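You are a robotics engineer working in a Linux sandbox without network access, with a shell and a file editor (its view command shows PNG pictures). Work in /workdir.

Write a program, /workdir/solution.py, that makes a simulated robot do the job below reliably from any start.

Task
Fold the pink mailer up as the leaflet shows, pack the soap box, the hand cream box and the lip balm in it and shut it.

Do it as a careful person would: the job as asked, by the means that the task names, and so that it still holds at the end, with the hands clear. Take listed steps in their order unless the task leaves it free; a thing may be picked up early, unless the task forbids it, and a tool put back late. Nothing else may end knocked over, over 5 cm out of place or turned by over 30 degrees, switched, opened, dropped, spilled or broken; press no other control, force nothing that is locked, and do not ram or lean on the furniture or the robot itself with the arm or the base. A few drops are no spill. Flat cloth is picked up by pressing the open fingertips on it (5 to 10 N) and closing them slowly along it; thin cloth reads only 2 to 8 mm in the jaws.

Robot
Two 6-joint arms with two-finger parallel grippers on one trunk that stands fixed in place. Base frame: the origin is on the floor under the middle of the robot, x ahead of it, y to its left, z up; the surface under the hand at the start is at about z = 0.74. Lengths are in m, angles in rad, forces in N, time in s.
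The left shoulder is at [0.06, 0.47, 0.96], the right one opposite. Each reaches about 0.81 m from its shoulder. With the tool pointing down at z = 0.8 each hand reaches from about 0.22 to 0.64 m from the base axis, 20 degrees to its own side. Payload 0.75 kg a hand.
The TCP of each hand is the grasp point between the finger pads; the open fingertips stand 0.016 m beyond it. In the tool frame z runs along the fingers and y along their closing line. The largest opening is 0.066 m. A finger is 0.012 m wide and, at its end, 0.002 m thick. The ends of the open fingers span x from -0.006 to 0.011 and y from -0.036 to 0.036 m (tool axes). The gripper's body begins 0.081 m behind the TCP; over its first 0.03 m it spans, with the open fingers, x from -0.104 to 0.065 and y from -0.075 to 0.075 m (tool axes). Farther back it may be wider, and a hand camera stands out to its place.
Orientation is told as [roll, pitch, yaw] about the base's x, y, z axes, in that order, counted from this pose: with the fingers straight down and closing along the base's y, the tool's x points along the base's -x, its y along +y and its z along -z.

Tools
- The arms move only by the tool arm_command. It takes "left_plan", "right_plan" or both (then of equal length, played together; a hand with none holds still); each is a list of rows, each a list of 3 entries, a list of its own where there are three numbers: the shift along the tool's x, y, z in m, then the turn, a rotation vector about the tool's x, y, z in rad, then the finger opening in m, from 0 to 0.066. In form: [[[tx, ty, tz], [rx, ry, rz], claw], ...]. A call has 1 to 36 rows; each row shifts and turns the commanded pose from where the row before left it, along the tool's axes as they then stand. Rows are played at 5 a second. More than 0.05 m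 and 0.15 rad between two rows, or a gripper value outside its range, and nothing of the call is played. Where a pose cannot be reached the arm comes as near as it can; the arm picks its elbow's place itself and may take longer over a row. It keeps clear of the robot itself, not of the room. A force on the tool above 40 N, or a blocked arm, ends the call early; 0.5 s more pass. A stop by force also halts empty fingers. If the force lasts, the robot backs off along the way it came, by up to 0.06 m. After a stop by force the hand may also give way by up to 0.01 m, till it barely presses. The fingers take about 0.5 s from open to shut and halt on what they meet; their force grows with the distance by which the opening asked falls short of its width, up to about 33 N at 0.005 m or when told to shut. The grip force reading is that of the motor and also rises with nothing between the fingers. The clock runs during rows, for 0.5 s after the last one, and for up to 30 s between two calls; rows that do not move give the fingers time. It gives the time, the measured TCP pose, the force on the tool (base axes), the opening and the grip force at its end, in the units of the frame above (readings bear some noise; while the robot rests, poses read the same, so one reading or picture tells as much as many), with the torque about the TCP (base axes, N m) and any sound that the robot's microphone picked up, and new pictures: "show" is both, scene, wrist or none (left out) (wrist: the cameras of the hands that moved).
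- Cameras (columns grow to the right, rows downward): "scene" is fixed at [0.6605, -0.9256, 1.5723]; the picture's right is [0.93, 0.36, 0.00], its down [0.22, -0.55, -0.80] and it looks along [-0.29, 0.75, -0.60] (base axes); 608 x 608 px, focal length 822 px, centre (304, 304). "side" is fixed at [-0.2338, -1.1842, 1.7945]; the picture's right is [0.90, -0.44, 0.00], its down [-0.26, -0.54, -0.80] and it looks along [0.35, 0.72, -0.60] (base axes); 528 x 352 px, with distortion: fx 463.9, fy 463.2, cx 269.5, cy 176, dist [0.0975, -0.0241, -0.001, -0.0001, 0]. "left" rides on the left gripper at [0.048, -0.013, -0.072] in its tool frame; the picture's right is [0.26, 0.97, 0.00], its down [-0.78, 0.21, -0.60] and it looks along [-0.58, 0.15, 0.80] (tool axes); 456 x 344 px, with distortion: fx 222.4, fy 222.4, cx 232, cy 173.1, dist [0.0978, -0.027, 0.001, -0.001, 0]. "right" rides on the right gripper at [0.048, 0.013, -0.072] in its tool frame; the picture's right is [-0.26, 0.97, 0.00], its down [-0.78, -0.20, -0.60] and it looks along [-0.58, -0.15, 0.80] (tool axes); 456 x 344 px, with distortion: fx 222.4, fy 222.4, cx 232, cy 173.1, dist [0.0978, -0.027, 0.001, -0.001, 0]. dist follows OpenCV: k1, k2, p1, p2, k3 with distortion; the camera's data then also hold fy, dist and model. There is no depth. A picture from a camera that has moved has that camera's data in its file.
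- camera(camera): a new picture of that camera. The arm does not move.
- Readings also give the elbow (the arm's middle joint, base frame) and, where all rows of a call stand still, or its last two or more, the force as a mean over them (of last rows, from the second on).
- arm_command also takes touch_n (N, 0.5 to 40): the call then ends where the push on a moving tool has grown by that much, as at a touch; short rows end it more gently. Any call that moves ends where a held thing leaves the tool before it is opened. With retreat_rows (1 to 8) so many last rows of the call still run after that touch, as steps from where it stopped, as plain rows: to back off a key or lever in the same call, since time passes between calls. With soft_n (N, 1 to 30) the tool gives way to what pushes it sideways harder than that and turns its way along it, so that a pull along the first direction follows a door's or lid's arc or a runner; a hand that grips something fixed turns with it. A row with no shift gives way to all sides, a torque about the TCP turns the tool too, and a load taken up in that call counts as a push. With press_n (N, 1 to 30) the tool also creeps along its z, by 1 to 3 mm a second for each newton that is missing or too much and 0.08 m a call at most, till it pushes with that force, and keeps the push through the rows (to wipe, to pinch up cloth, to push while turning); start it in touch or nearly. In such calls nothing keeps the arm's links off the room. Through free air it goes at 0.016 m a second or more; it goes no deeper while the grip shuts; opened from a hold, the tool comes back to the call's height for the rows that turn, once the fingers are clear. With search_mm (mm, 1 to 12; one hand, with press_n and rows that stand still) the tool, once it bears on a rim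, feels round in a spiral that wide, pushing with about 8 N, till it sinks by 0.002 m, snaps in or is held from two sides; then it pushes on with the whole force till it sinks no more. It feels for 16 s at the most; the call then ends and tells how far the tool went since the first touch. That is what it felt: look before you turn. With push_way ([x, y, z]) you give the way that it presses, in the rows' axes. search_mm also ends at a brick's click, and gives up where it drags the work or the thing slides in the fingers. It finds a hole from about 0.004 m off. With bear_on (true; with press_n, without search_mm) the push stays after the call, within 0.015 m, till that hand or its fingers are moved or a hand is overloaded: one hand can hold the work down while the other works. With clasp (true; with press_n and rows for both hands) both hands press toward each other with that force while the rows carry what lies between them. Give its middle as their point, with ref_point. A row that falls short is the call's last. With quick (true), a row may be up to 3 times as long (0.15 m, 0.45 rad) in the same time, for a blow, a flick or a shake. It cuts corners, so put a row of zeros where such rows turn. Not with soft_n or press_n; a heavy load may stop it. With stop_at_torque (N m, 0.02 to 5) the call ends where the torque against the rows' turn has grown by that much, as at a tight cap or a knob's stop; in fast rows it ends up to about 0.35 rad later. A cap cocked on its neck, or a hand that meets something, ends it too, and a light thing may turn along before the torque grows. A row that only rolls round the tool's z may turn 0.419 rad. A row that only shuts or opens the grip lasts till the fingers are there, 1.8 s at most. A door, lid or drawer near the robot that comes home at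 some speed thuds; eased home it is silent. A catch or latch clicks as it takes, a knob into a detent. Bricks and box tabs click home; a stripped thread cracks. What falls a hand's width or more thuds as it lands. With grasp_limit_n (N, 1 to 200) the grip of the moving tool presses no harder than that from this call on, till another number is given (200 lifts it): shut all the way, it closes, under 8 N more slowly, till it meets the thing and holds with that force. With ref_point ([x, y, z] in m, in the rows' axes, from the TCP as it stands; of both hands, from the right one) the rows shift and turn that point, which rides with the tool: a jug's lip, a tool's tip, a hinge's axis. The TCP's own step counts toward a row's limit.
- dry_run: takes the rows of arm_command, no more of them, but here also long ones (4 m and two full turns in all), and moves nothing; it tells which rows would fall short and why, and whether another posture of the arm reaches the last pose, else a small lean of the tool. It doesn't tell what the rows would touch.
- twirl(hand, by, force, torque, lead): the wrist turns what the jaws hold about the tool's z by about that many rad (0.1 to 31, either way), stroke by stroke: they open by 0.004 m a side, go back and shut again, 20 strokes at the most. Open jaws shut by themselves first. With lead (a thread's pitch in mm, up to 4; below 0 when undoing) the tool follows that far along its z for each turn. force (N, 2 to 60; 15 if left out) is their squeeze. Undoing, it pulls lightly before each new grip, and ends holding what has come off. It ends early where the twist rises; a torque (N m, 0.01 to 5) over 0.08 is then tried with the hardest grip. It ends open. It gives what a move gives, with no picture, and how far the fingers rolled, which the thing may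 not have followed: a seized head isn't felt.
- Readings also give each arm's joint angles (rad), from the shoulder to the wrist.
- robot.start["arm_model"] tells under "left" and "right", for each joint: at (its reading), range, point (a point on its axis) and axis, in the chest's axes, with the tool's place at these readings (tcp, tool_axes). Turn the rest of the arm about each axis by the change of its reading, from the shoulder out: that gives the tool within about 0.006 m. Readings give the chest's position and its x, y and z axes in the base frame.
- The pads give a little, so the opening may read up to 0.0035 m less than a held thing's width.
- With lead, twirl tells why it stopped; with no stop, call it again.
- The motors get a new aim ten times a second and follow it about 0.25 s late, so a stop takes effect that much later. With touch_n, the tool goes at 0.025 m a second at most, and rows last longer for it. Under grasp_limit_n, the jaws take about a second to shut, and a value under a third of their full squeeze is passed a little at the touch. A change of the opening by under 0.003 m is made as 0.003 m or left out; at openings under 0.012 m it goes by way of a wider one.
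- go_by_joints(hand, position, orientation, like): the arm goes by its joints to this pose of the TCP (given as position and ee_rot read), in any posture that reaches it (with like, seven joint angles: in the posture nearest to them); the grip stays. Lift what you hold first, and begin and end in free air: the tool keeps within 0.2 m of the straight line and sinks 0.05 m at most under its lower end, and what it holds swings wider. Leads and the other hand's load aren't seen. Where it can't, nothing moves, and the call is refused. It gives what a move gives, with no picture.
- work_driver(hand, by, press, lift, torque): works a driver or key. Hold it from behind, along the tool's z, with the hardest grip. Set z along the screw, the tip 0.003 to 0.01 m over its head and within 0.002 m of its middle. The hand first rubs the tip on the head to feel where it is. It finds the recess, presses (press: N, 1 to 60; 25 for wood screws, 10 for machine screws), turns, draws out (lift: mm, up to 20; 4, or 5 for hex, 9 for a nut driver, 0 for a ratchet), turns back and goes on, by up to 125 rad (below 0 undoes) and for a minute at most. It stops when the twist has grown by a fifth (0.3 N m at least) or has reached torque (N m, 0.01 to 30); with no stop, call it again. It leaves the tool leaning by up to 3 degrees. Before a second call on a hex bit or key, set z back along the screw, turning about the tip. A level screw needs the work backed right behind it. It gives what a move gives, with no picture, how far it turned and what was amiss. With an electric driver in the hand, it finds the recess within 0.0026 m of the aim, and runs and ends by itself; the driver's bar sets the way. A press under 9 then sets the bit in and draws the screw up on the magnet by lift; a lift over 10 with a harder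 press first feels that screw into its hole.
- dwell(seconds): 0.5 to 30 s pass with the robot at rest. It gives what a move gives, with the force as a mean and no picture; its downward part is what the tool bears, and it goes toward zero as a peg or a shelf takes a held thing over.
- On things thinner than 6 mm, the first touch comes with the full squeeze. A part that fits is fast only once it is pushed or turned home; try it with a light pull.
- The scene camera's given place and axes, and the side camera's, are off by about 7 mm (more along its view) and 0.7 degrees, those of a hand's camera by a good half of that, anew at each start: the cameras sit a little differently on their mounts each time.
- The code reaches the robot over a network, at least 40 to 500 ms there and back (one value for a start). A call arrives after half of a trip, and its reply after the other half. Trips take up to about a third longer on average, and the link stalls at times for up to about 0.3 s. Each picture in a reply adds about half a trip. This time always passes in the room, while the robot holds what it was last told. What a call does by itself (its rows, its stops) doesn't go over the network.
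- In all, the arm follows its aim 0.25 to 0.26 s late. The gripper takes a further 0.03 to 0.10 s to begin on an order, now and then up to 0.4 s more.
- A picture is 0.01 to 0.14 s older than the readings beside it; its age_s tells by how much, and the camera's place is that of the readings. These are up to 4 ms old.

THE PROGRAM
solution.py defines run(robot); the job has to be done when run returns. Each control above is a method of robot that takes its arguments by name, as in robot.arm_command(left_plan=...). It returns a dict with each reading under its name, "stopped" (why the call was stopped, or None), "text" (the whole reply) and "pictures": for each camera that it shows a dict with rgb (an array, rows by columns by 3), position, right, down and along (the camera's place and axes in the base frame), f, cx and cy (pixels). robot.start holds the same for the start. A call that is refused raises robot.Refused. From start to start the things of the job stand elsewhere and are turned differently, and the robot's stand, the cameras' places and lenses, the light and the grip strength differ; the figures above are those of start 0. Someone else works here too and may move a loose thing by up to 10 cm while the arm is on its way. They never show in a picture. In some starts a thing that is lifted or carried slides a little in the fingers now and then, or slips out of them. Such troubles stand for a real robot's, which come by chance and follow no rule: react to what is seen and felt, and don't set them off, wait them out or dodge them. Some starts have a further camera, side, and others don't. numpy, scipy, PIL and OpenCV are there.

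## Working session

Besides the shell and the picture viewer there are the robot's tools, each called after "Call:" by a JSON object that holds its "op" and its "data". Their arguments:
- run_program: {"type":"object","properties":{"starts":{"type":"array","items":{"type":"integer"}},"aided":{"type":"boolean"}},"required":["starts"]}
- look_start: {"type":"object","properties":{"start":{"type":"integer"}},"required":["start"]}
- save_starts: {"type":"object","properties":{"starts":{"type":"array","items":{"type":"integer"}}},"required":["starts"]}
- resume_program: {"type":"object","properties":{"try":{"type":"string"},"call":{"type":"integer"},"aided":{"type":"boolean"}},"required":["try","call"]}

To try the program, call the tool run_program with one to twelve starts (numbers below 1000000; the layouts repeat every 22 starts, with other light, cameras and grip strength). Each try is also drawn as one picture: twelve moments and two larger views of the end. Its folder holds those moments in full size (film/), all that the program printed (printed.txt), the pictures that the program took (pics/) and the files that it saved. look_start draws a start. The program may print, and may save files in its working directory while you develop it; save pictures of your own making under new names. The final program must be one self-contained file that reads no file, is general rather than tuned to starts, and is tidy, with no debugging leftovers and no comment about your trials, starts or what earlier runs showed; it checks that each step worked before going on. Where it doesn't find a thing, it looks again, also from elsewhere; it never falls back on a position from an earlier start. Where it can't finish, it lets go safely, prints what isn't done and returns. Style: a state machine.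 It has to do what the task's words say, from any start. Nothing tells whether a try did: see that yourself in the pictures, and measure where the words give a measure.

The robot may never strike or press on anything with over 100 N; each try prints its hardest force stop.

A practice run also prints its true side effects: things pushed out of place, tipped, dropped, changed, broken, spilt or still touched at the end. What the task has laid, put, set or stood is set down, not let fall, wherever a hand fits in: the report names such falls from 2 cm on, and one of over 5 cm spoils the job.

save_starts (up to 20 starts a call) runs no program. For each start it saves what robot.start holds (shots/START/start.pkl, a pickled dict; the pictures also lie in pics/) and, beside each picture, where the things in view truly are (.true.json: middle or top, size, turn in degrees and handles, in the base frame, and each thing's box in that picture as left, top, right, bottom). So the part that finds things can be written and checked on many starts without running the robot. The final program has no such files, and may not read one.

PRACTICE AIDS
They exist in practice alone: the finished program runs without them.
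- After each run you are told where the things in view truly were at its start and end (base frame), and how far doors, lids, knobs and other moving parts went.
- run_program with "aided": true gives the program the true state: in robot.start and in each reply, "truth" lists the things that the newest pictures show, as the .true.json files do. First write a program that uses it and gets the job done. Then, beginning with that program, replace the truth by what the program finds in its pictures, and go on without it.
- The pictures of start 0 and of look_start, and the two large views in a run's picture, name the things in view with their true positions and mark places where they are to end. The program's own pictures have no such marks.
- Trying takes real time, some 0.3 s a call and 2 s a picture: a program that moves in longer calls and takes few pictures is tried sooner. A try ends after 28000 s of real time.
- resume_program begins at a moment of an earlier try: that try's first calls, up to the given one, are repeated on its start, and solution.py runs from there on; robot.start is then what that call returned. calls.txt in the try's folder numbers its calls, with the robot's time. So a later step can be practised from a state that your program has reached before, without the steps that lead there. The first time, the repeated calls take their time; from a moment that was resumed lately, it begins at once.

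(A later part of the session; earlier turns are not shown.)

View /workdir/v/scenes0.png

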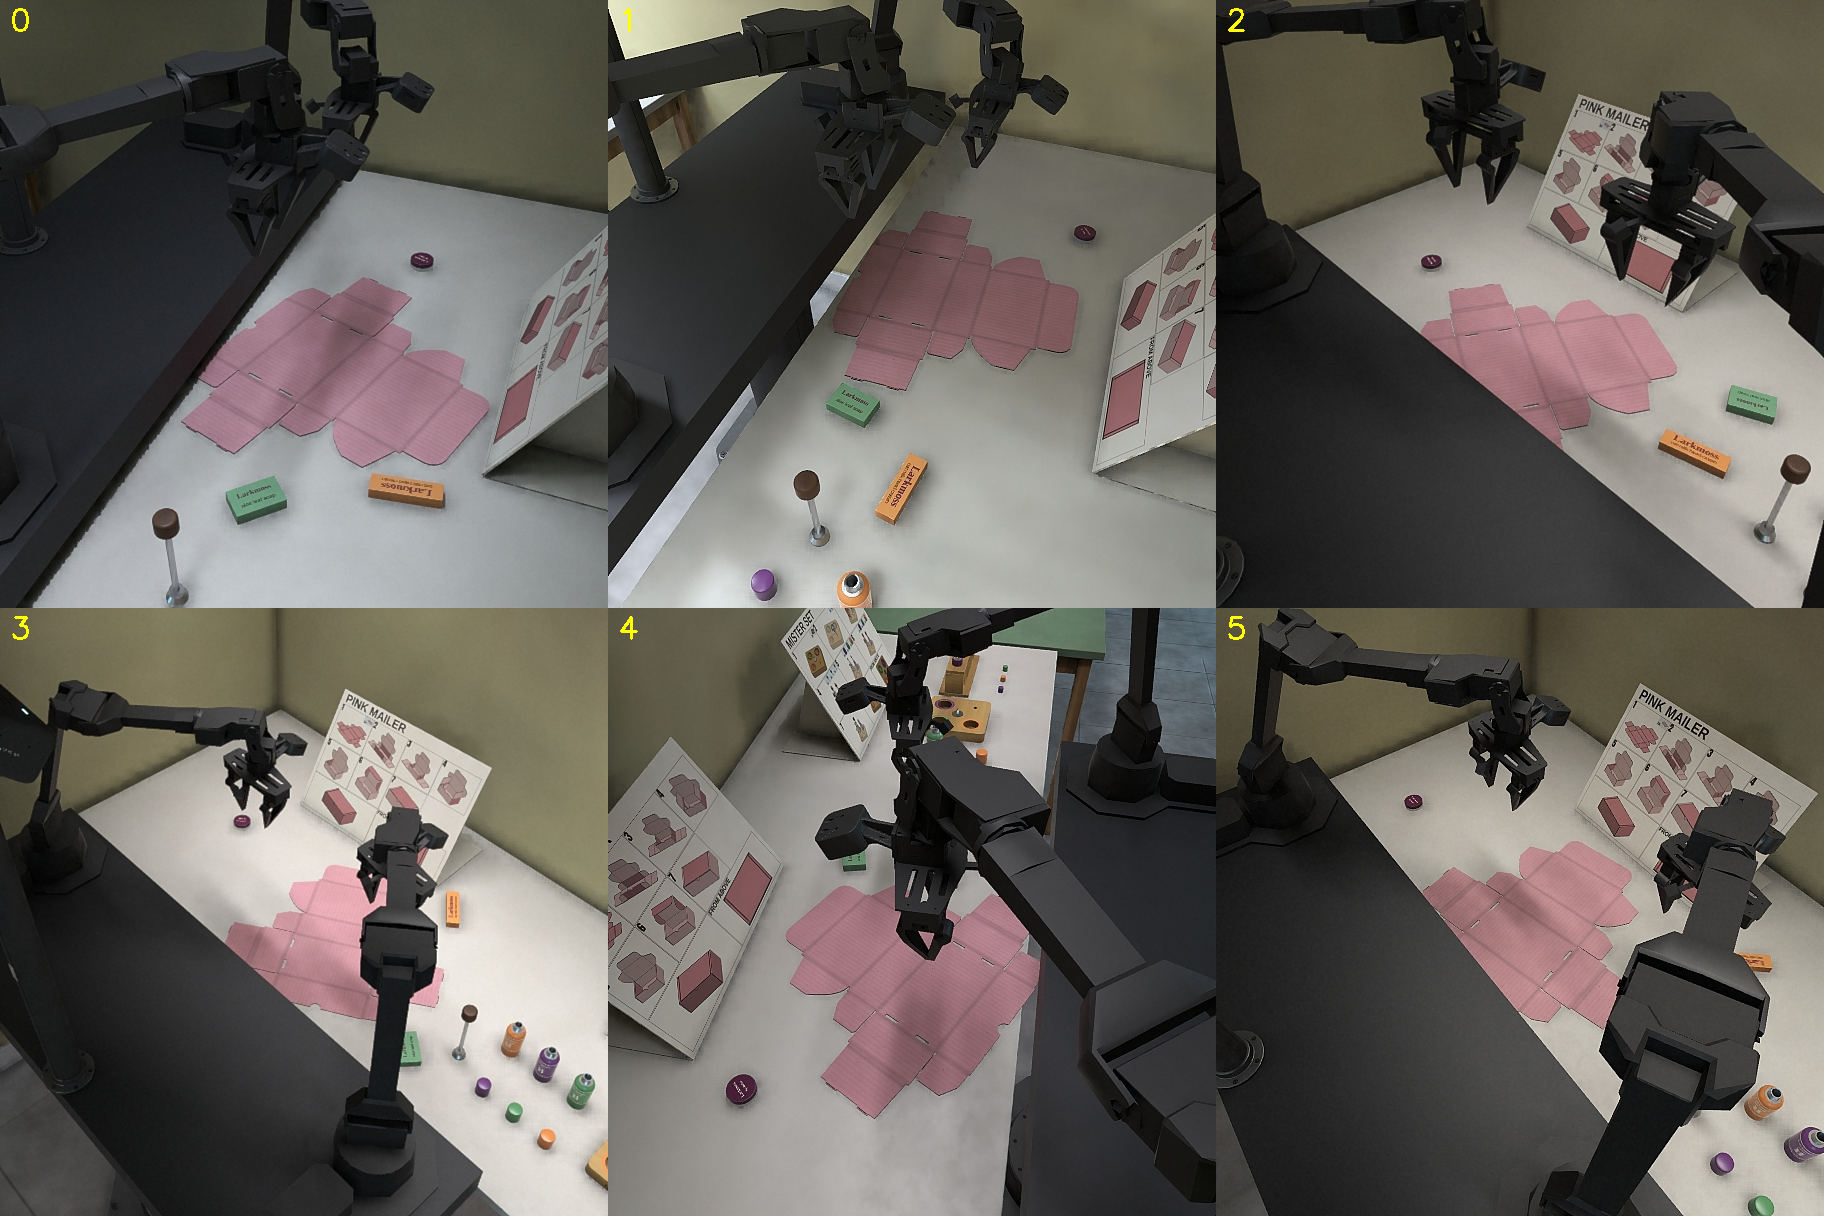

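View /workdir/v/scenes1.png

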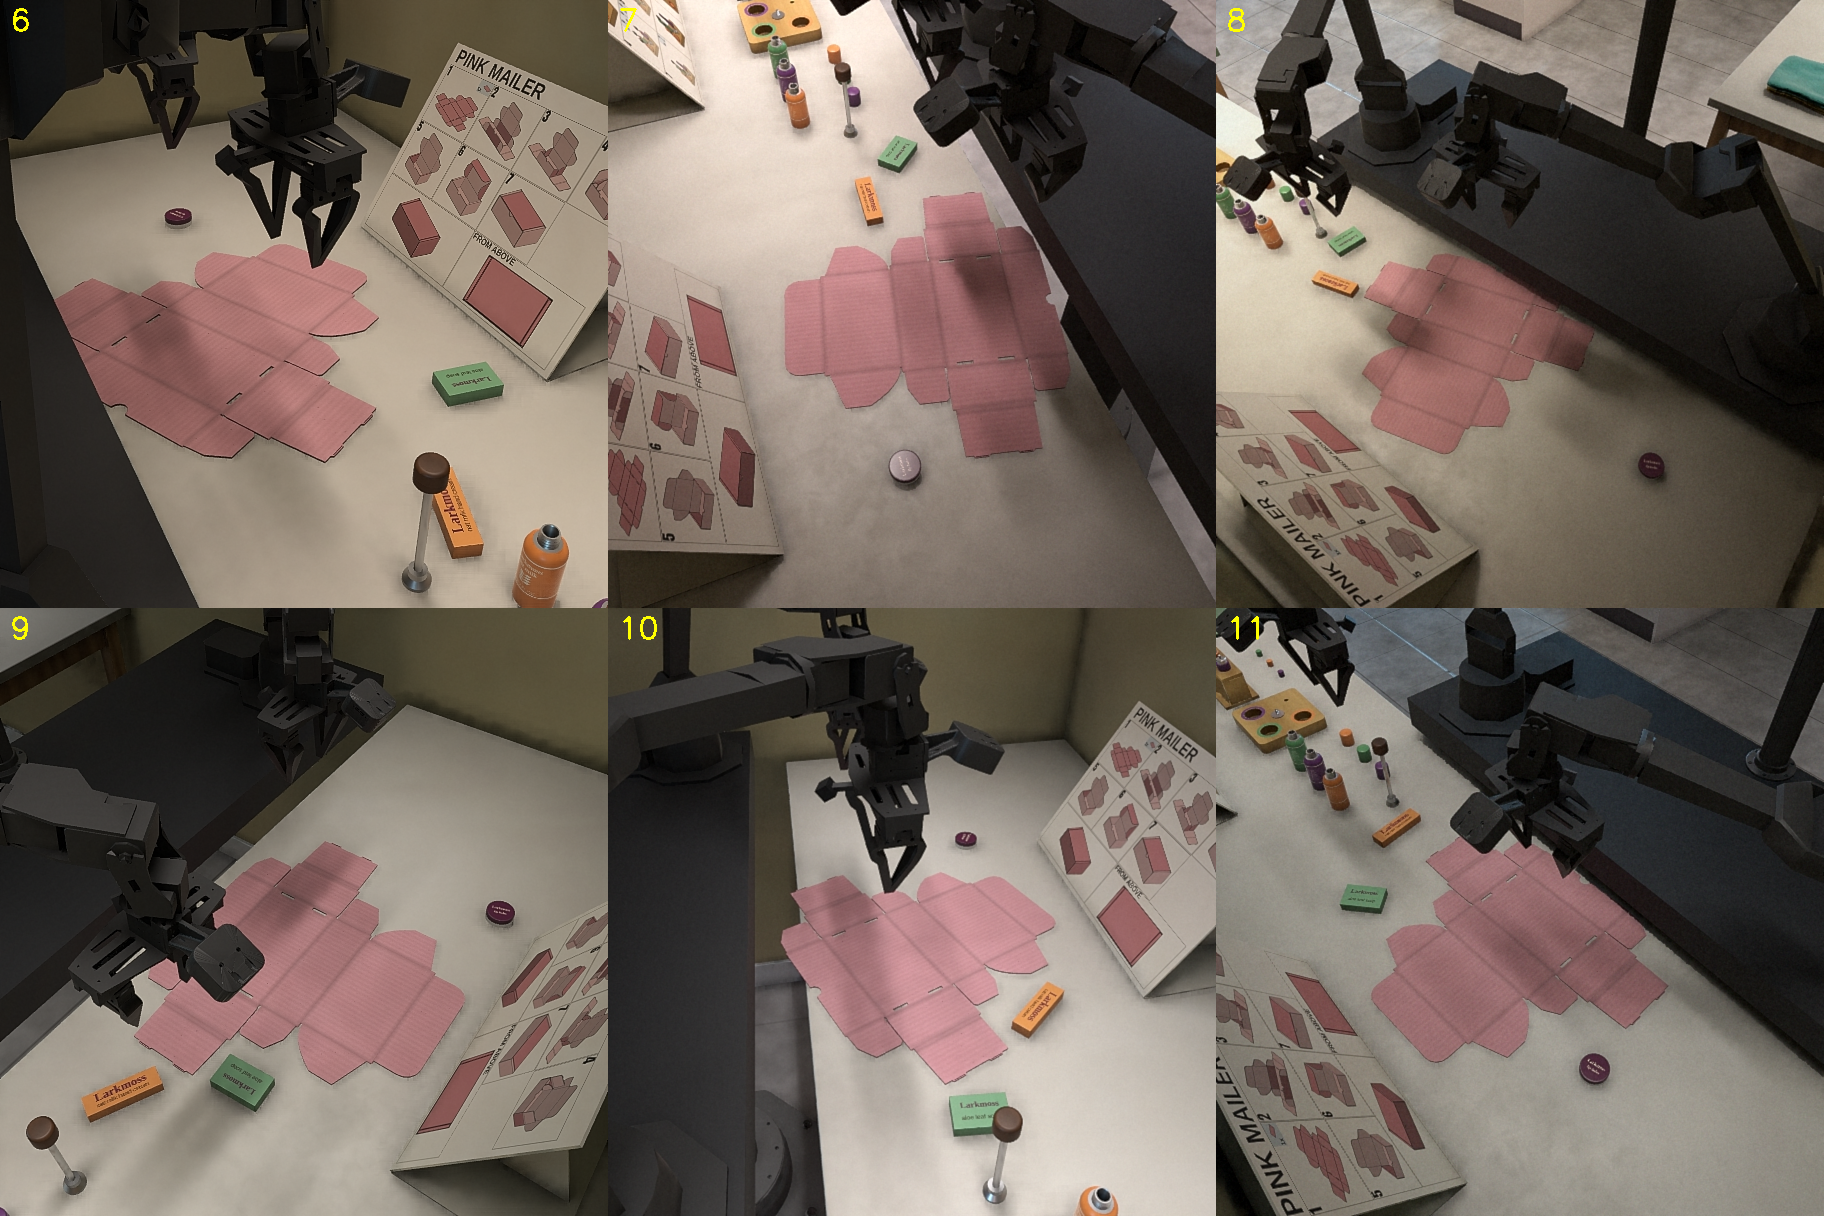

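View /workdir/v/scenes2.png

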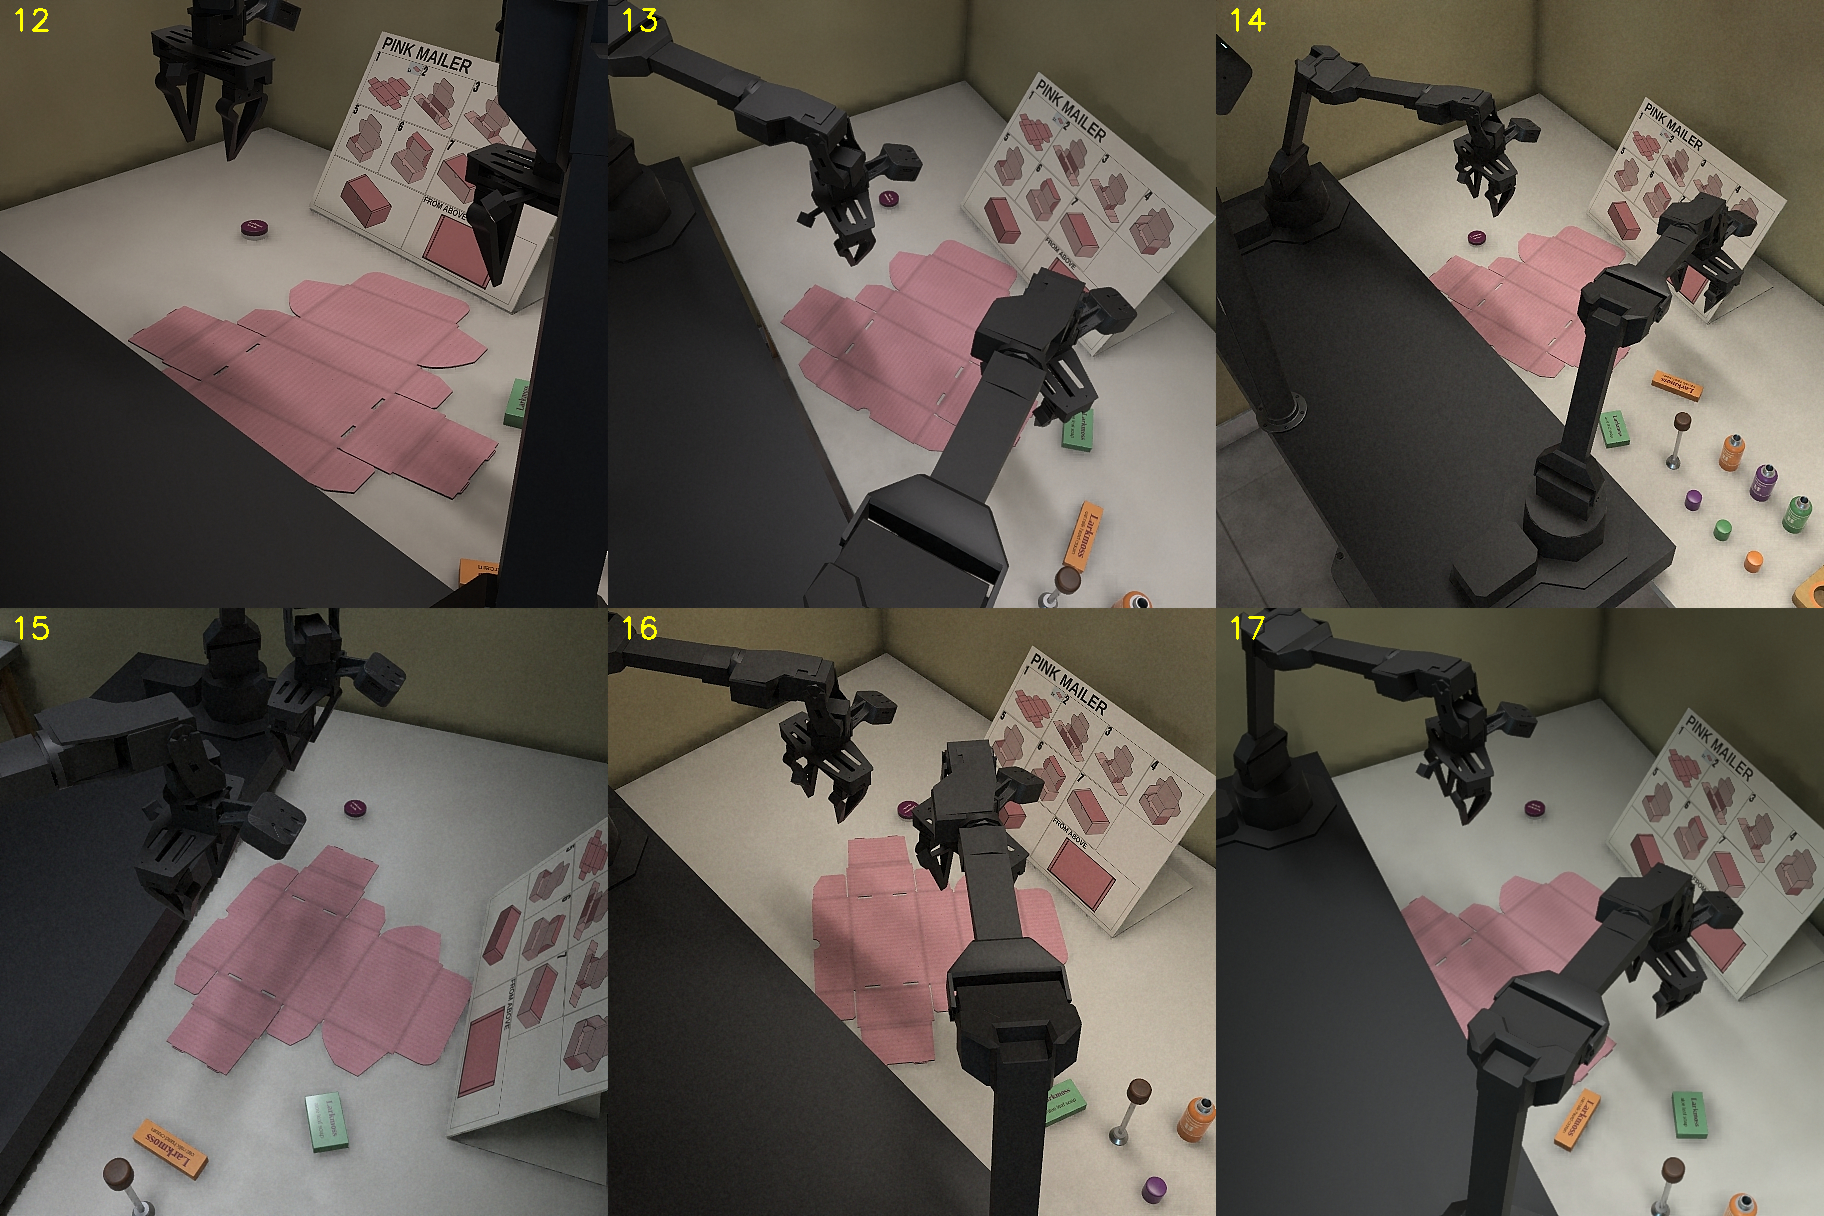

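View /workdir/v/scenes3.png

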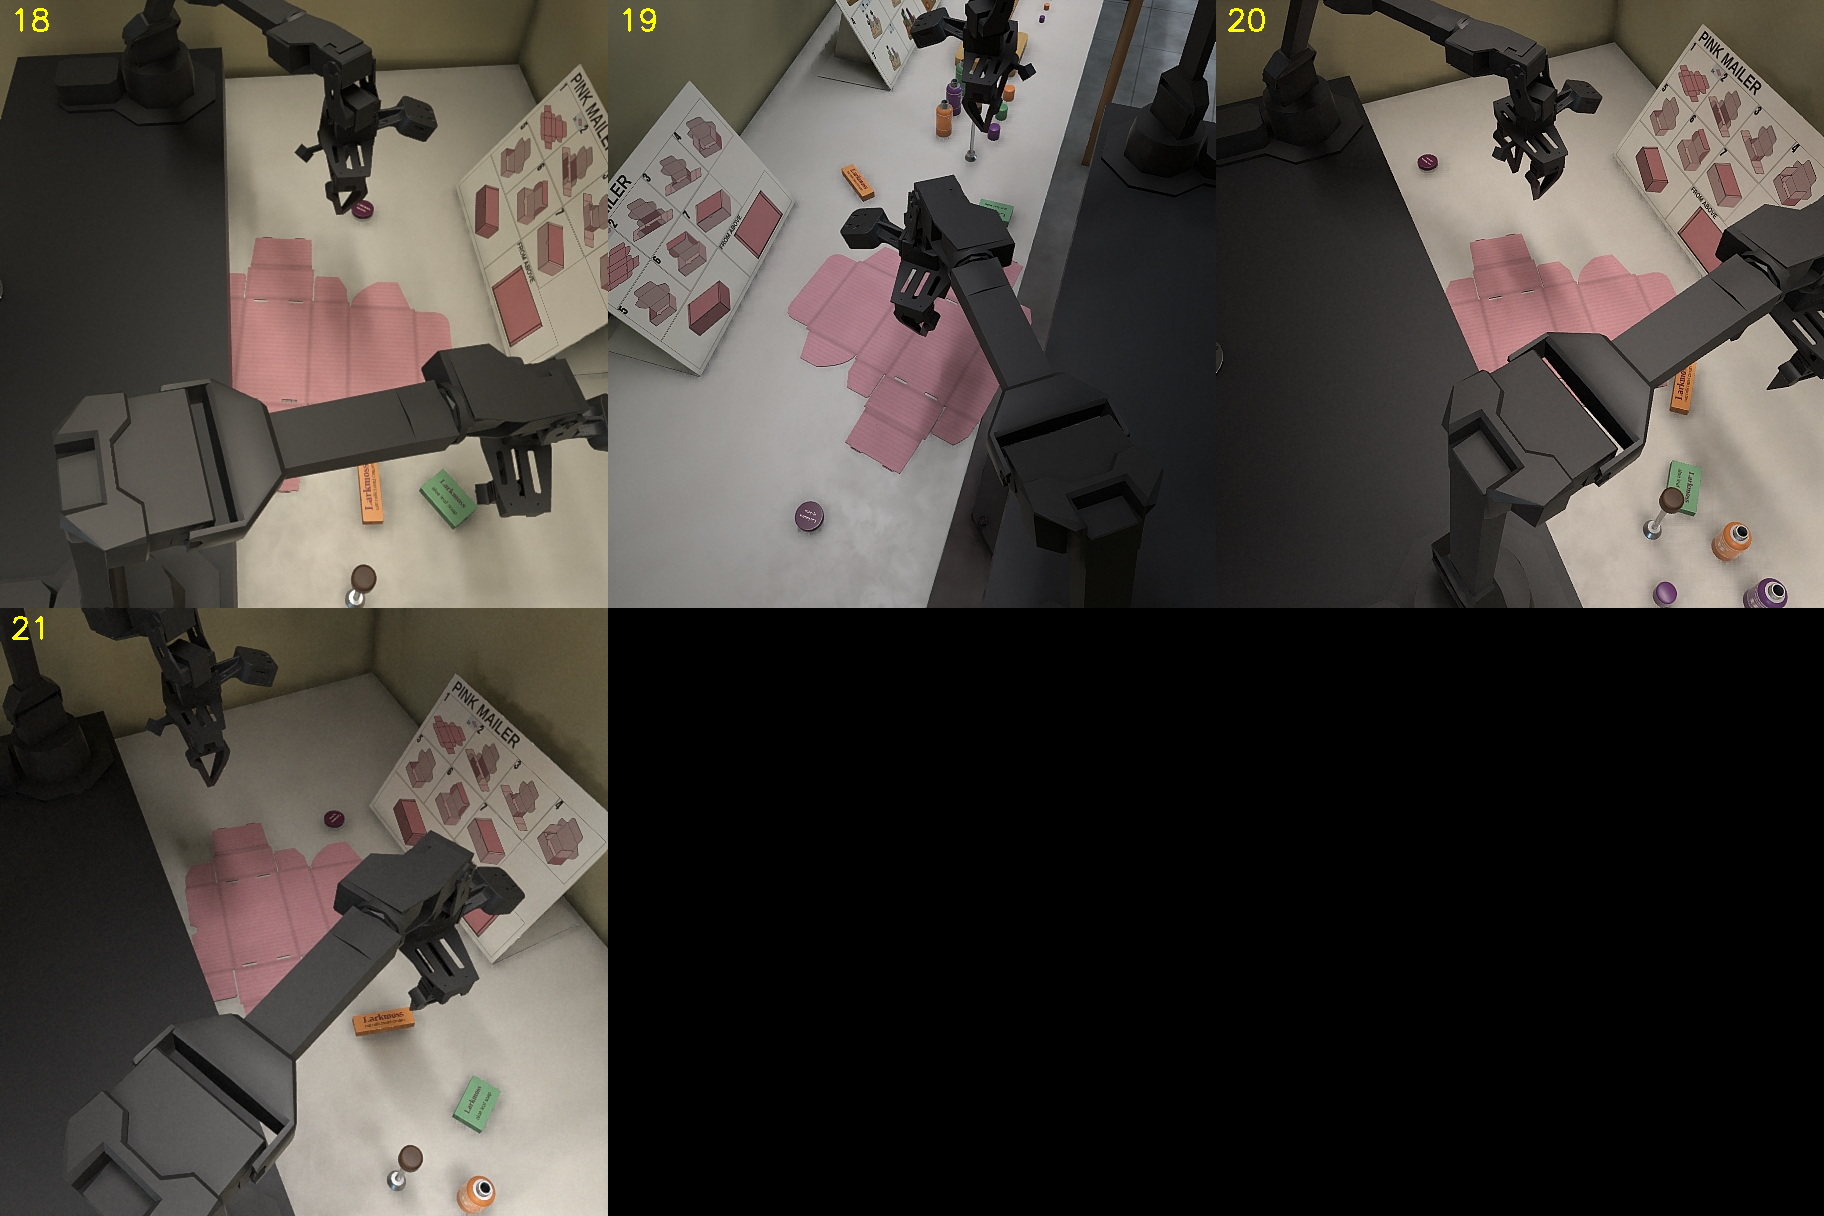

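```bash
cd /workdir; python3 -c "
import json,glob,numpy as np,collections
acc=collections.defaultdict(list)
for i in range(22):
  th={}
  for f in glob.glob(f'shots/{i}/pics/*.true.json'):
    for t in json.load(open(f))['things']: th[t['name']]=t
  m=th['pink mailer']; c=np.array(m['centre']); a=np.radians(m['yaw'])
  # u: to back (lid), v: to left
  v=-np.array([np.cos(a),np.sin(a),0]); u=np.array([v[1],-v[0],0]); R=np.array([u,v,[0,0,1]])
  for n,t in th.items():
    if 'pivot' in t:
      acc[n].append(np.r_[R@(np.array(t['centre'])-c),R@(np.array(t['pivot'])-c),R@np.array(t['axis']),t['shut_open'],R@(np.array(t.get('handles',[c])[0])-c), t['now']])
    elif n=='pink mailer inside': acc[n].append(R@(np.array(t['top'])-c))
    elif n!='pink mailer': acc['_'+n].append(R@(np.array(t['centre'])-c))
np.set_printoptions(precision=4,suppress=True,linewidth=200)
for n,l in sorted(acc.items()):
  print(n,len(l),np.mean(l,0))
  if n[0]=='_': print('   ',np.min(l,0),np.max(l,0))
"
cat shots/2/pics/000_scene.true.json | head -c 6000
```

```text
_caddy handle 17 [-0.0033 -0.39    0.071 ]
    [-0.217  -0.4751  0.071 ] [ 0.2577 -0.2909  0.071 ]
_hand cream box 22 [ 0.1043 -0.2757  0.007 ]
    [-0.116  -0.3898  0.007 ] [ 0.3431 -0.1439  0.007 ]
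_lip balm 22 [0.1548 0.291  0.007 ]
    [-0.0986  0.1921  0.007 ] [0.3573 0.4558 0.007 ]
_orange bottle 7 [ 0.1257 -0.4575  0.041 ]
    [-0.0732 -0.5274  0.041 ] [ 0.3255 -0.3753  0.041 ]
_soap box 22 [ 0.1007 -0.2769  0.007 ]
    [-0.168  -0.4047  0.007 ] [ 0.3544 -0.144   0.007 ]
pink mailer back wall 14 [ 0.0882  0.0002  0.      0.0566  0.0001  0.      0.0015 -1.0008  0.     90.      0.      0.      0.      0.      0.    ]
pink mailer front wall 12 [-0.0876 -0.0001  0.     -0.0565 -0.0001  0.     -0.      1.0014  0.     90.      0.      0.      0.      0.      0.    ]
pink mailer inside 22 [0.0039 0.     0.002 ]
pink mailer left back ear 18 [ 0.0864  0.12    0.      0.0888  0.0951  0.      1.001   0.0006  0.     90.      0.      0.0826  0.1395  0.      0.    ]
pink mailer left front ear 16 [-0.0866  0.1197  0.     -0.0888  0.0947  0.      1.0015  0.0001  0.     90.      0.     -0.0829  0.1392  0.      0.    ]
pink mailer left inner wall 13 [-0.0003  0.1991  0.     -0.0005  0.1682  0.      1.001   0.002   0.     90.      0.     -0.0007  0.2223  0.      0.    ]
pink mailer left lid wing 8 [ 0.1741  0.111   0.      0.1723  0.0877  0.      1.0005  0.0037  0.     90.      0.      0.1855  0.1338  0.      0.    ]
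pink mailer left outer wall 22 [-0.0001  0.1298  0.     -0.0001  0.0983  0.      1.0008 -0.0002  0.     90.      0.      0.      0.      0.      0.    ]
pink mailer left wall top 21 [-0.0001  0.1648  0.     -0.0003  0.1612  0.      1.0009  0.0001  0.     90.      0.      0.      0.      0.      0.    ]
pink mailer lid 8 [ 0.1745  0.0006  0.      0.1194  0.0003  0.      0.0026 -1.0008  0.     90.      0.      0.      0.      0.      0.    ]
pink mailer right back ear 14 [ 0.0866 -0.12    0.      0.0888 -0.095   0.     -1.0005  0.0019  0.     90.      0.      0.0826 -0.1395  0.      0.    ]
pink mailer right front ear 10 [-0.0868 -0.1199  0.     -0.0888 -0.0947  0.     -1.0005  0.0019  0.     90.      0.     -0.083  -0.1393  0.      0.    ]
pink mailer right inner wall 18 [-0.     -0.1992  0.     -0.     -0.1683  0.     -1.0006  0.0021  0.     90.      0.     -0.0001 -0.2224  0.      0.    ]
pink mailer right lid wing 8 [ 0.1745 -0.1106  0.      0.1726 -0.0872  0.     -1.0002  0.002   0.     90.      0.      0.1862 -0.1332  0.      0.    ]
pink mailer right outer wall 16 [-0.0002 -0.1301  0.     -0.0001 -0.0983  0.     -1.0004  0.0024  0.     90.      0.      0.      0.      0.      0.    ]
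pink mailer right wall top 18 [-0.0001 -0.1649  0.     -0.0001 -0.1614  0.     -1.0006  0.0021  0.     90.      0.      0.      0.      0.      0.    ]
pink mailer tuck flap 2 [ 0.2569 -0.0005  0.      0.2291 -0.0003  0.     -0.0039 -1.0001  0.     90.      0.      0.2772 -0.0006  0.      0.    ]
{"time_s": 0.0, "things": [{"name": "pink mailer", "centre": [0.277, 0.09, 0.741], "size": [0.196, 0.113, 0.003], "yaw": -119.0, "tilt": 0, "foot_top_z": [0.74, 0.743], "box": [240, 325, 334, 412]}, {"name": "soap box", "centre": [0.502, -0.235, 0.748], "size": [0.068, 0.044, 0.017], "yaw": 113.0, "tilt": 0, "foot_top_z": [0.74, 0.757], "box": [509, 385, 561, 425]}, {"name": "pink mailer inside", "top": [0.281, 0.088, 0.743], "size": [0.152, 0.086], "yaw": -119.0}, {"name": "hand cream box", "centre": [0.36, -0.227, 0.748], "size": [0.095, 0.028, 0.017], "yaw": -76.0, "tilt": 0, "foot_top_z": [0.74, 0.757], "box": [442, 429, 516, 479]}, {"name": "lip balm", "centre": [0.374, 0.407, 0.748], "size": [0.042, 0.042, 0.016], "yaw": 75.0, "tilt": 0, "foot_top_z": [0.74, 0.756], "box": [205, 254, 226, 272]}, {"name": "pink mailer right lid wing", "centre": [0.375, -0.092, 0.741], "handles": [[0.374, -0.117, 0.741]], "moves": "turns", "axis": [-0.87, 0.49, 0.0], "pivot": [0.385, -0.07, 0.741], "now": 0.0, "shut_open": [90.0, 0.0], "box": [372, 382, 434, 414]}, {"name": "pink mailer right back ear", "centre": [0.294, -0.057, 0.741], "handles": [[0.281, -0.072, 0.741]], "moves": "turns", "axis": [-0.87, 0.49, 0.0], "pivot": [0.308, -0.036, 0.741], "now": 0.0, "shut_open": [90.0, 0.0], "box": [335, 398, 375, 431]}, {"name": "caddy handle", "centre": [0.325, -0.355, 0.812], "size": [0.028, 0.028, 0.144], "yaw": -180.0, "tilt": 0, "foot_top_z": [0.74, 0.884], "box": [537, 454, 595, 544]}, {"name":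 "pink mailer right wall top", "centre": [0.196, -0.054, 0.741], "moves": "turns", "axis": [-0.87, 0.49, 0.0], "pivot": [0.198, -0.051, 0.741], "now": 0.0, "shut_open": [90.0, 0.0], "box": [335, 438, 345, 443]}, {"name": "pink mailer right inner wall", "centre": [0.18, -0.084, 0.741], "handles": [[0.168, -0.104, 0.741]], "moves": "turns", "axis": [-0.87, 0.49, 0.0], "pivot": [0.195, -0.057, 0.741], "now": 0.0, "shut_open": [90.0, 0.0], "box": [338, 442, 348, 451]}, {"name": "pink mailer right outer wall", "centre": [0.213, -0.023, 0.741], "moves": "turns", "axis": [-0.87, 0.49, 0.0], "pivot": [0.229, 0.004, 0.741], "now": -0.0, "shut_open": [90.0, 0.0], "box": [300, 406, 347, 440]}, {"name": "pink mailer lid", "centre": [0.429, 0.005, 0.741], "moves": "turns", "axis": [-0.49, -0.87, 0.0], "pivot": [0.381, 0.031, 0.741], "now": -0.0, "shut_open": [90.0, 0.0], "box": [339, 315, 435, 394]}, {"name": "pink mailer back wall", "centre": [0.354, 0.047, 0.741], "moves": "turns", "axis": [-0.49, -0.87, 0.0], "pivot": [0.326, 0.062, 0.741], "now": -0.0, "shut_open": [90.0, 0.0], "box": [303, 321, 372, 405]}, {"name": "pink mailer front wall", "centre": [0.201, 0.133, 0.741], "moves": "turns", "axis": [0.49, 0.87, 0.0], "pivot": [0.228, 0.118, 0.741], "now": 0.0, "shut_open": [90.0, 0.0], "box": [214, 336, 248, 369]}, {"name": "pink mailer tuck flap", "centre": [0.501, -0.036, 0.741], "handles": [[0.519, -0.046, 0.741]], "moves": "turns", "axis": [-0.49, -0.87, 0.0], "pivot": [0.477, -0.022, 0.741], "now": -0.0, "shut_open": [90.0, 0.0], "box": [397, 313, 461, 380]}, {"name": "pink mailer left outer wall", "centre": [0.341, 0.203, 0.741], "moves": "turns", "axis": [0.87, -0.49, 0.0], "pivot": [0.325, 0.176, 0.741], "now": -0.0, "shut_open": [90.0, 0.0], "box": [234, 304, 303, 335]}]}
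```

```bash
cd /workdir; python3 -c "
import cv2,numpy as np
im=cv2.imread('shots/6/pics/000_scene.png')
src=np.float32([[458,43],[680,135],[547,378],[360,225]])
H=cv2.getPerspectiveTransform(src,np.float32([[0,0],[1000,0],[1000,900],[0,900]]))
a=cv2.warpPerspective(im,H,(1000,900),flags=cv2.INTER_CUBIC)
im=cv2.imread('shots/16/pics/000_scene.png')
src=np.float32([[424,38],[620,148],[508,329],[345,175]])
H=cv2.getPerspectiveTransform(src,np.float32([[0,0],[1000,0],[1000,900],[0,900]]))
b=cv2.warpPerspective(im,H,(1000,900),flags=cv2.INTER_CUBIC)
cv2.imwrite('v/leaf.png',np.hstack([a,b]))
"; python3 -c "
import numpy,scipy,cv2,PIL;print(numpy.__version__,scipy.__version__,cv2.__version__,PIL.__version__)
try:
  import mujoco; print('mujoco')
except Exception as e: print(e)
try:
  import matplotlib; print('mpl')
except Exception as e: print(e)
"; which gcc g++ cc
```

```text
2.3.5 1.16.1 4.12.0 12.3.0
mujoco
No module named 'matplotlib'which: no gcc in (/usr/local/sbin:/usr/local/bin:/usr/sbin:/usr/bin:/sbin:/bin)
which: no g++ in (/usr/local/sbin:/usr/local/bin:/usr/sbin:/usr/bin:/sbin:/bin)
which: no cc in (/usr/local/sbin:/usr/local/bin:/usr/sbin:/usr/bin:/sbin:/bin)
```

View /workdir/v/leaf.png

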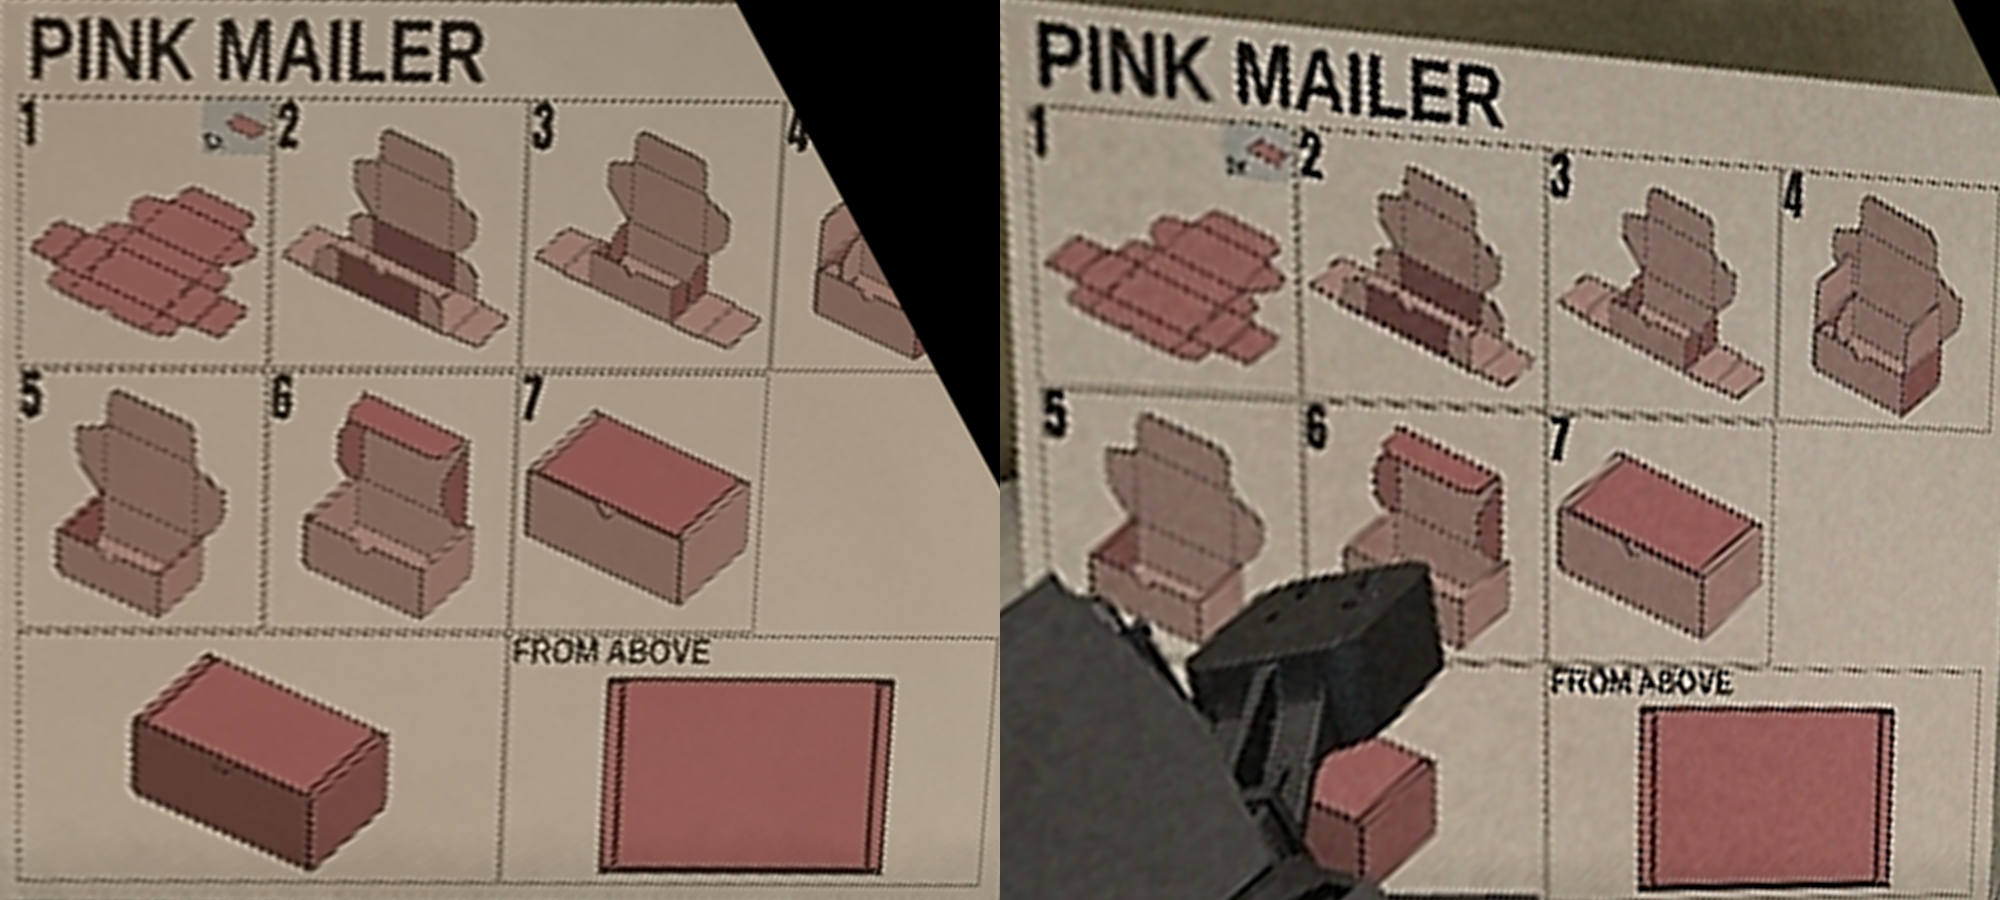

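```bash
cd /workdir; cat > solution.py <<'EOF'
import numpy as np, os, time, pickle
from scipy.spatial.transform import Rotation as Rot
np.set_printoptions(precision=4, suppress=True, linewidth=200)
R0 = np.diag([-1., 1, -1])
def pose(r, h):
    return np.array(r[h+'_position']), Rot.from_euler('xyz', r[h+'_ee_rot']).as_matrix() @ R0
def rows(p0, Ra, p1, Rb, g, step=0.03, turn=0.12):
    rv = Rot.from_matrix(Ra.T @ Rb).as_rotvec()
    n = int(max(1, np.ceil(np.linalg.norm(p1-p0)/step), np.ceil(np.linalg.norm(rv)/turn)))
    out = []; R = Ra
    for i in range(n):
        out.append([(R.T @ ((p1-p0)/n)).tolist(), (rv/n).tolist(), g])
        R = R @ Rot.from_rotvec(rv/n).as_matrix()
    return out
def run(robot):
    print(os.getcwd(), os.listdir('.'))
    r = robot.start
    print([k for k in r], r.get('truth'))
    def show(r, t):
        print(t, r['time_s'], r['stopped'], r['left_position'], r['left_ee_rot'], r['left_wrist_force'], '|', r['right_position'], r['right_ee_rot'], r['right_wrist_force'])
    show(r, 'start')
    for i in range(3):
        r = robot.arm_command(left_plan=[[[0,0,0],[0,0,0],0.066]]); show(r, 'zero')
    print(r['text'])
    p, R = pose(robot.start, 'left')
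    p1 = np.array([0.33, 0.1, 0.9])
    r = robot.arm_command(left_plan=rows(p, R, p1, R0, 0.066), show='both'); show(r, 'down')
    print(r['text'])
    for i in range(3):
        r = robot.arm_command(left_plan=[[[0,0,0],[0,0,0],0.066]]); show(r, 'zero')
    for d in [0.002,0.002,0.002,0.002,0.002,-0.002,-0.002,-0.002,-0.002,-0.002]:
        r = robot.arm_command(left_plan=[[[0,0,d],[0,0,0],0.066]]); show(r, 'z %.3f'%d)
    for d in [0.002,0.002,0.002,0.002,0.002,-0.002,-0.002,-0.002,-0.002,-0.002]:
        r = robot.arm_command(left_plan=[[[d,0,0],[0,0,0],0.066]]); show(r, 'x %.3f'%d)
    r = robot.arm_command(left_plan=[[[0,0,0],[0,0,0],0.0]]*3, show='wrist'); show(r, 'shut')
    print(r['text'])
    p2 = np.array([0.33, 0.05, 0.80])
    r = robot.arm_command(left_plan=rows(p1, R0, p2, R0, 0.0), show='both'); show(r, 'down')
    for i in range(16):
        r = robot.arm_command(left_plan=[[[0,0,0.004],[0,0,0],0.0]]); show(r, 'down %.3f' % (0.8-0.004*(i+1)))
    r = robot.camera(camera='left'); r = robot.camera(camera='scene')
    print(r['text'], [k for k in r])
    r = robot.arm_command(left_plan=[[[0,0,-0.03],[0,0,0],0.0]]*3); show(r, 'up')
    print(robot.dry_run(left_plan=[[[0.3,0,0],[0,0,0],0.0]]))
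EOF
```

```text
(no output)
```

Call:
{"op": "run_program", "data": {"starts": [9], "aided": true}}

```text
start 9: the program ran to its end; ended at 42 s after 49 calls; force stops 0; side effects: none; picture: runs/003_start9/film.png
truly, at the start (base frame, m): pink mailer middle [0.342, 0.004, 0.741], turned -90.0 degrees; soap box middle [0.456, -0.199, 0.748], turned -177.0 degrees; pink mailer inside top [0.346, 0.005, 0.743], turned -90.0 degrees; hand cream box middle [0.344, -0.295, 0.748], turned 63.0 degrees; lip balm middle [0.6, 0.242, 0.748], turned 17.0 degrees; caddy handle middle [0.375, -0.405, 0.812], turned -180.0 degrees; pink mailer left outer wall middle [0.342, 0.134, 0.741], turned to -0.0 degrees (shut 90.0, open 0.0); pink mailer left wall top middle [0.341, 0.169, 0.741], turned to 0.0 degrees (shut 90.0, open 0.0); pink mailer left front ear middle [0.255, 0.124, 0.741], turned to -0.0 degrees (shut 90.0, open 0.0); pink mailer left inner wall middle [0.341, 0.204, 0.741], turned to 0.0 degrees (shut 90.0, open 0.0); pink mailer left back ear middle [0.428, 0.125, 0.741], turned to 0.0 degrees (shut 90.0, open 0.0); pink mailer right inner wall middle [0.344, -0.195, 0.741], turned to 0.0 degrees (shut 90.0, open 0.0); pink mailer right wall top middle [0.343, -0.16, 0.741], turned to 0.0 degrees (shut 90.0, open 0.0); pink mailer front wall middle [0.255, 0.004, 0.741], turned to 0.0 degrees (shut 90.0, open 0.0); pink mailer right back ear middle [0.43, -0.115, 0.741], turned to 0.0 degrees (shut 90.0, open 0.0); pink mailer back wall middle [0.431, 0.005, 0.741], turned to -0.0 degrees (shut 90.0, open 0.0)
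truly, at the end (base frame, m): pink mailer middle [0.343, 0.003, 0.741], turned -90.0 degrees; soap box middle [0.456, -0.199, 0.748], turned -177.0 degrees; pink mailer inside top [0.347, 0.003, 0.743], turned -90.0 degrees; hand cream box middle [0.344, -0.295, 0.748], turned 63.0 degrees; lip balm middle [0.6, 0.242, 0.748], turned 17.0 degrees; pink mailer left outer wall middle [0.342, 0.133, 0.742], turned to 0.0 degrees (shut 90.0, open 0.0); pink mailer front wall middle [0.255, 0.003, 0.742], turned to 0.0 degrees (shut 90.0, open 0.0); pink mailer left front ear middle [0.256, 0.123, 0.742], turned to 0.0 degrees (shut 90.0, open 0.0); pink mailer back wall middle [0.431, 0.004, 0.741], turned to 0.0 degrees (shut 90.0, open 0.0); pink mailer left wall top middle [0.342, 0.168, 0.742], turned to -0.0 degrees (shut 90.0, open 0.0); pink mailer left back ear middle [0.429, 0.124, 0.742], turned to 0.0 degrees (shut 90.0, open 0.0); pink mailer left inner wall middle [0.342, 0.202, 0.742], turned to -0.0 degrees (shut 90.0, open 0.0); pink mailer right outer wall middle [0.344, -0.127, 0.742], turned to 0.0 degrees (shut 90.0, open 0.0); pink mailer right front ear middle [0.257, -0.117, 0.742], turned to 0.0 degrees (shut 90.0, open 0.0); pink mailer lid middle [0.518, 0.004, 0.741], turned to -0.0 degrees (shut 90.0, open 0.0); pink mailer right back ear middle [0.43, -0.116, 0.742], turned to 0.0 degrees (shut 90.0, open 0.0)
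truly, parts that move: pink mailer left outer wall turns from 90 (shut) to 0 (open) degrees: -0 at the start, -0 to -0 on the way, 0 at the end; pink mailer left wall top turns from 90 (shut) to 0 (open) degrees: 0 at the start, 0 to 0 on the way, -0 at the end; pink mailer left front ear turns from 90 (shut) to 0 (open) degrees: -0 at the start, -0 to -0 on the way, 0 at the end; pink mailer left inner wall turns from 90 (shut) to 0 (open) degrees: 0 at the start, 0 to 0 on the way, -0 at the end; pink mailer left back ear turns from 90 (shut) to 0 (open) degrees: 0 at the start, 0 to 0 on the way, 0 at the end; pink mailer right inner wall turns from 90 (shut) to 0 (open) degrees: 0 at the start, 0 to 0 on the way, 0 at the end; pink mailer right wall top turns from 90 (shut) to 0 (open) degrees: 0 at the start, 0 to 0 on the way, 0 at the end; pink mailer front wall turns from 90 (shut) to 0 (open) degrees: 0 at the start, 0 to 0 on the way, 0 at the end
[0.344, -0.295, 0.748], 'size': [0.095, 0.028, 0.017], 'yaw': 63.0, 'tilt': 0, 'foot_top_z': [0.74, 0.757]}, {'name': 'lip balm', 'centre': [0.6, 0.242, 0.748], 'size': [0.042, 0.042, 0.016], 'yaw': 17.0, 'tilt': 0, 'foot_top_z': [0.74, 0.756]}, {'name': 'pink mailer left outer wall', 'centre': [0.342, 0.133, 0.742], 'moves': 'turns', 'axis': [1.0, 0.01, 0.0], 'pivot': [0.342, 0.102, 0.741], 'now': 0.0, 'shut_open': [90.0, 0.0]}, {'name': 'pink mailer front wall', 'centre': [0.255, 0.003, 0.742], 'moves': 'turns', 'axis': [-0.01, 1.0, 0.0], 'pivot': [0.287, 0.003, 0.741], 'now': 0.0, 'shut_open': [90.0, 0.0]}, {'name': 'pink mailer left front ear', 'centre': [0.256, 0.123, 0.742], 'handles': [[0.259, 0.142, 0.742]], 'moves': 'turns', 'axis': [1.0, 0.01, 0.0], 'pivot': [0.254, 0.098, 0.742], 'now': 0.0, 'shut_open': [90.0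, 0.0]}, {'name': 'pink mailer back wall', 'centre': [0.431, 0.004, 0.741], 'moves': 'turns', 'axis': [0.01, -1.0, 0.0], 'pivot': [0.4, 0.004, 0.741], 'now': 0.0, 'shut_open': [90.0, 0.0]}, {'name': 'pink mailer left wall top', 'centre': [0.342, 0.168, 0.742], 'moves': 'turns', 'axis': [1.0, 0.01, 0.0], 'pivot': [0.342, 0.165, 0.742], 'now': -0.0, 'shut_open': [90.0, 0.0]}, {'name': 'pink mailer left back ear', 'centre': [0.429, 0.124, 0.742], 'handles': [[0.425, 0.143, 0.742]], 'moves': 'turns', 'axis': [1.0, 0.01, 0.0], 'pivot': [0.431, 0.099, 0.741], 'now': 0.0, 'shut_open': [90.0, 0.0]}, {'name': 'pink mailer left inner wall', 'centre': [0.342, 0.202, 0.742], 'handles': [[0.342, 0.226, 0.742]], 'moves': 'turns', 'axis': [1.0, 0.01, 0.0], 'pivot': [0.342, 0.171, 0.742], 'now': -0.0, 'shut_open': [90.0, 0.0]}, {'name': 'pink mailer right outer wall', 'centre': [0.344, -0.127, 0.742], 'moves': 'turns', 'axis': [-1.0, -0.01, 0.0], 'pivot': [0.344, -0.095, 0.741], 'now': 0.0, 'shut_open': [90.0, 0.0]}, {'name': 'pink mailer right front ear', 'centre': [0.257, -0.117, 0.742], 'handles': [[0.261, -0.137, 0.742]], 'moves': 'turns', 'axis': [-1.0, -0.01, 0.0], 'pivot': [0.255, -0.092, 0.742], 'now': 0.0, 'shut_open': [90.0, 0.0]}, {'name': 'pink mailer lid', 'centre': [0.518, 0.004, 0.741], 'moves': 'turns', 'axis': [0.01, -1.0, 0.0], 'pivot': [0.463, 0.004, 0.741], 'now': -0.0, 'shut_open': [90.0, 0.0]}, {'name': 'pink mailer right back ear', 'centre': [0.43, -0.116, 0.742], 'handles': [[0.427, -0.136, 0.742]], 'moves': 'turns', 'axis': [-1.0, -0.01, 0.0], 'pivot': [0.432, -0.091, 0.741], 'now': 0.0, 'shut_open': [90.0, 0.0]}], 'pictures': {}}
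```

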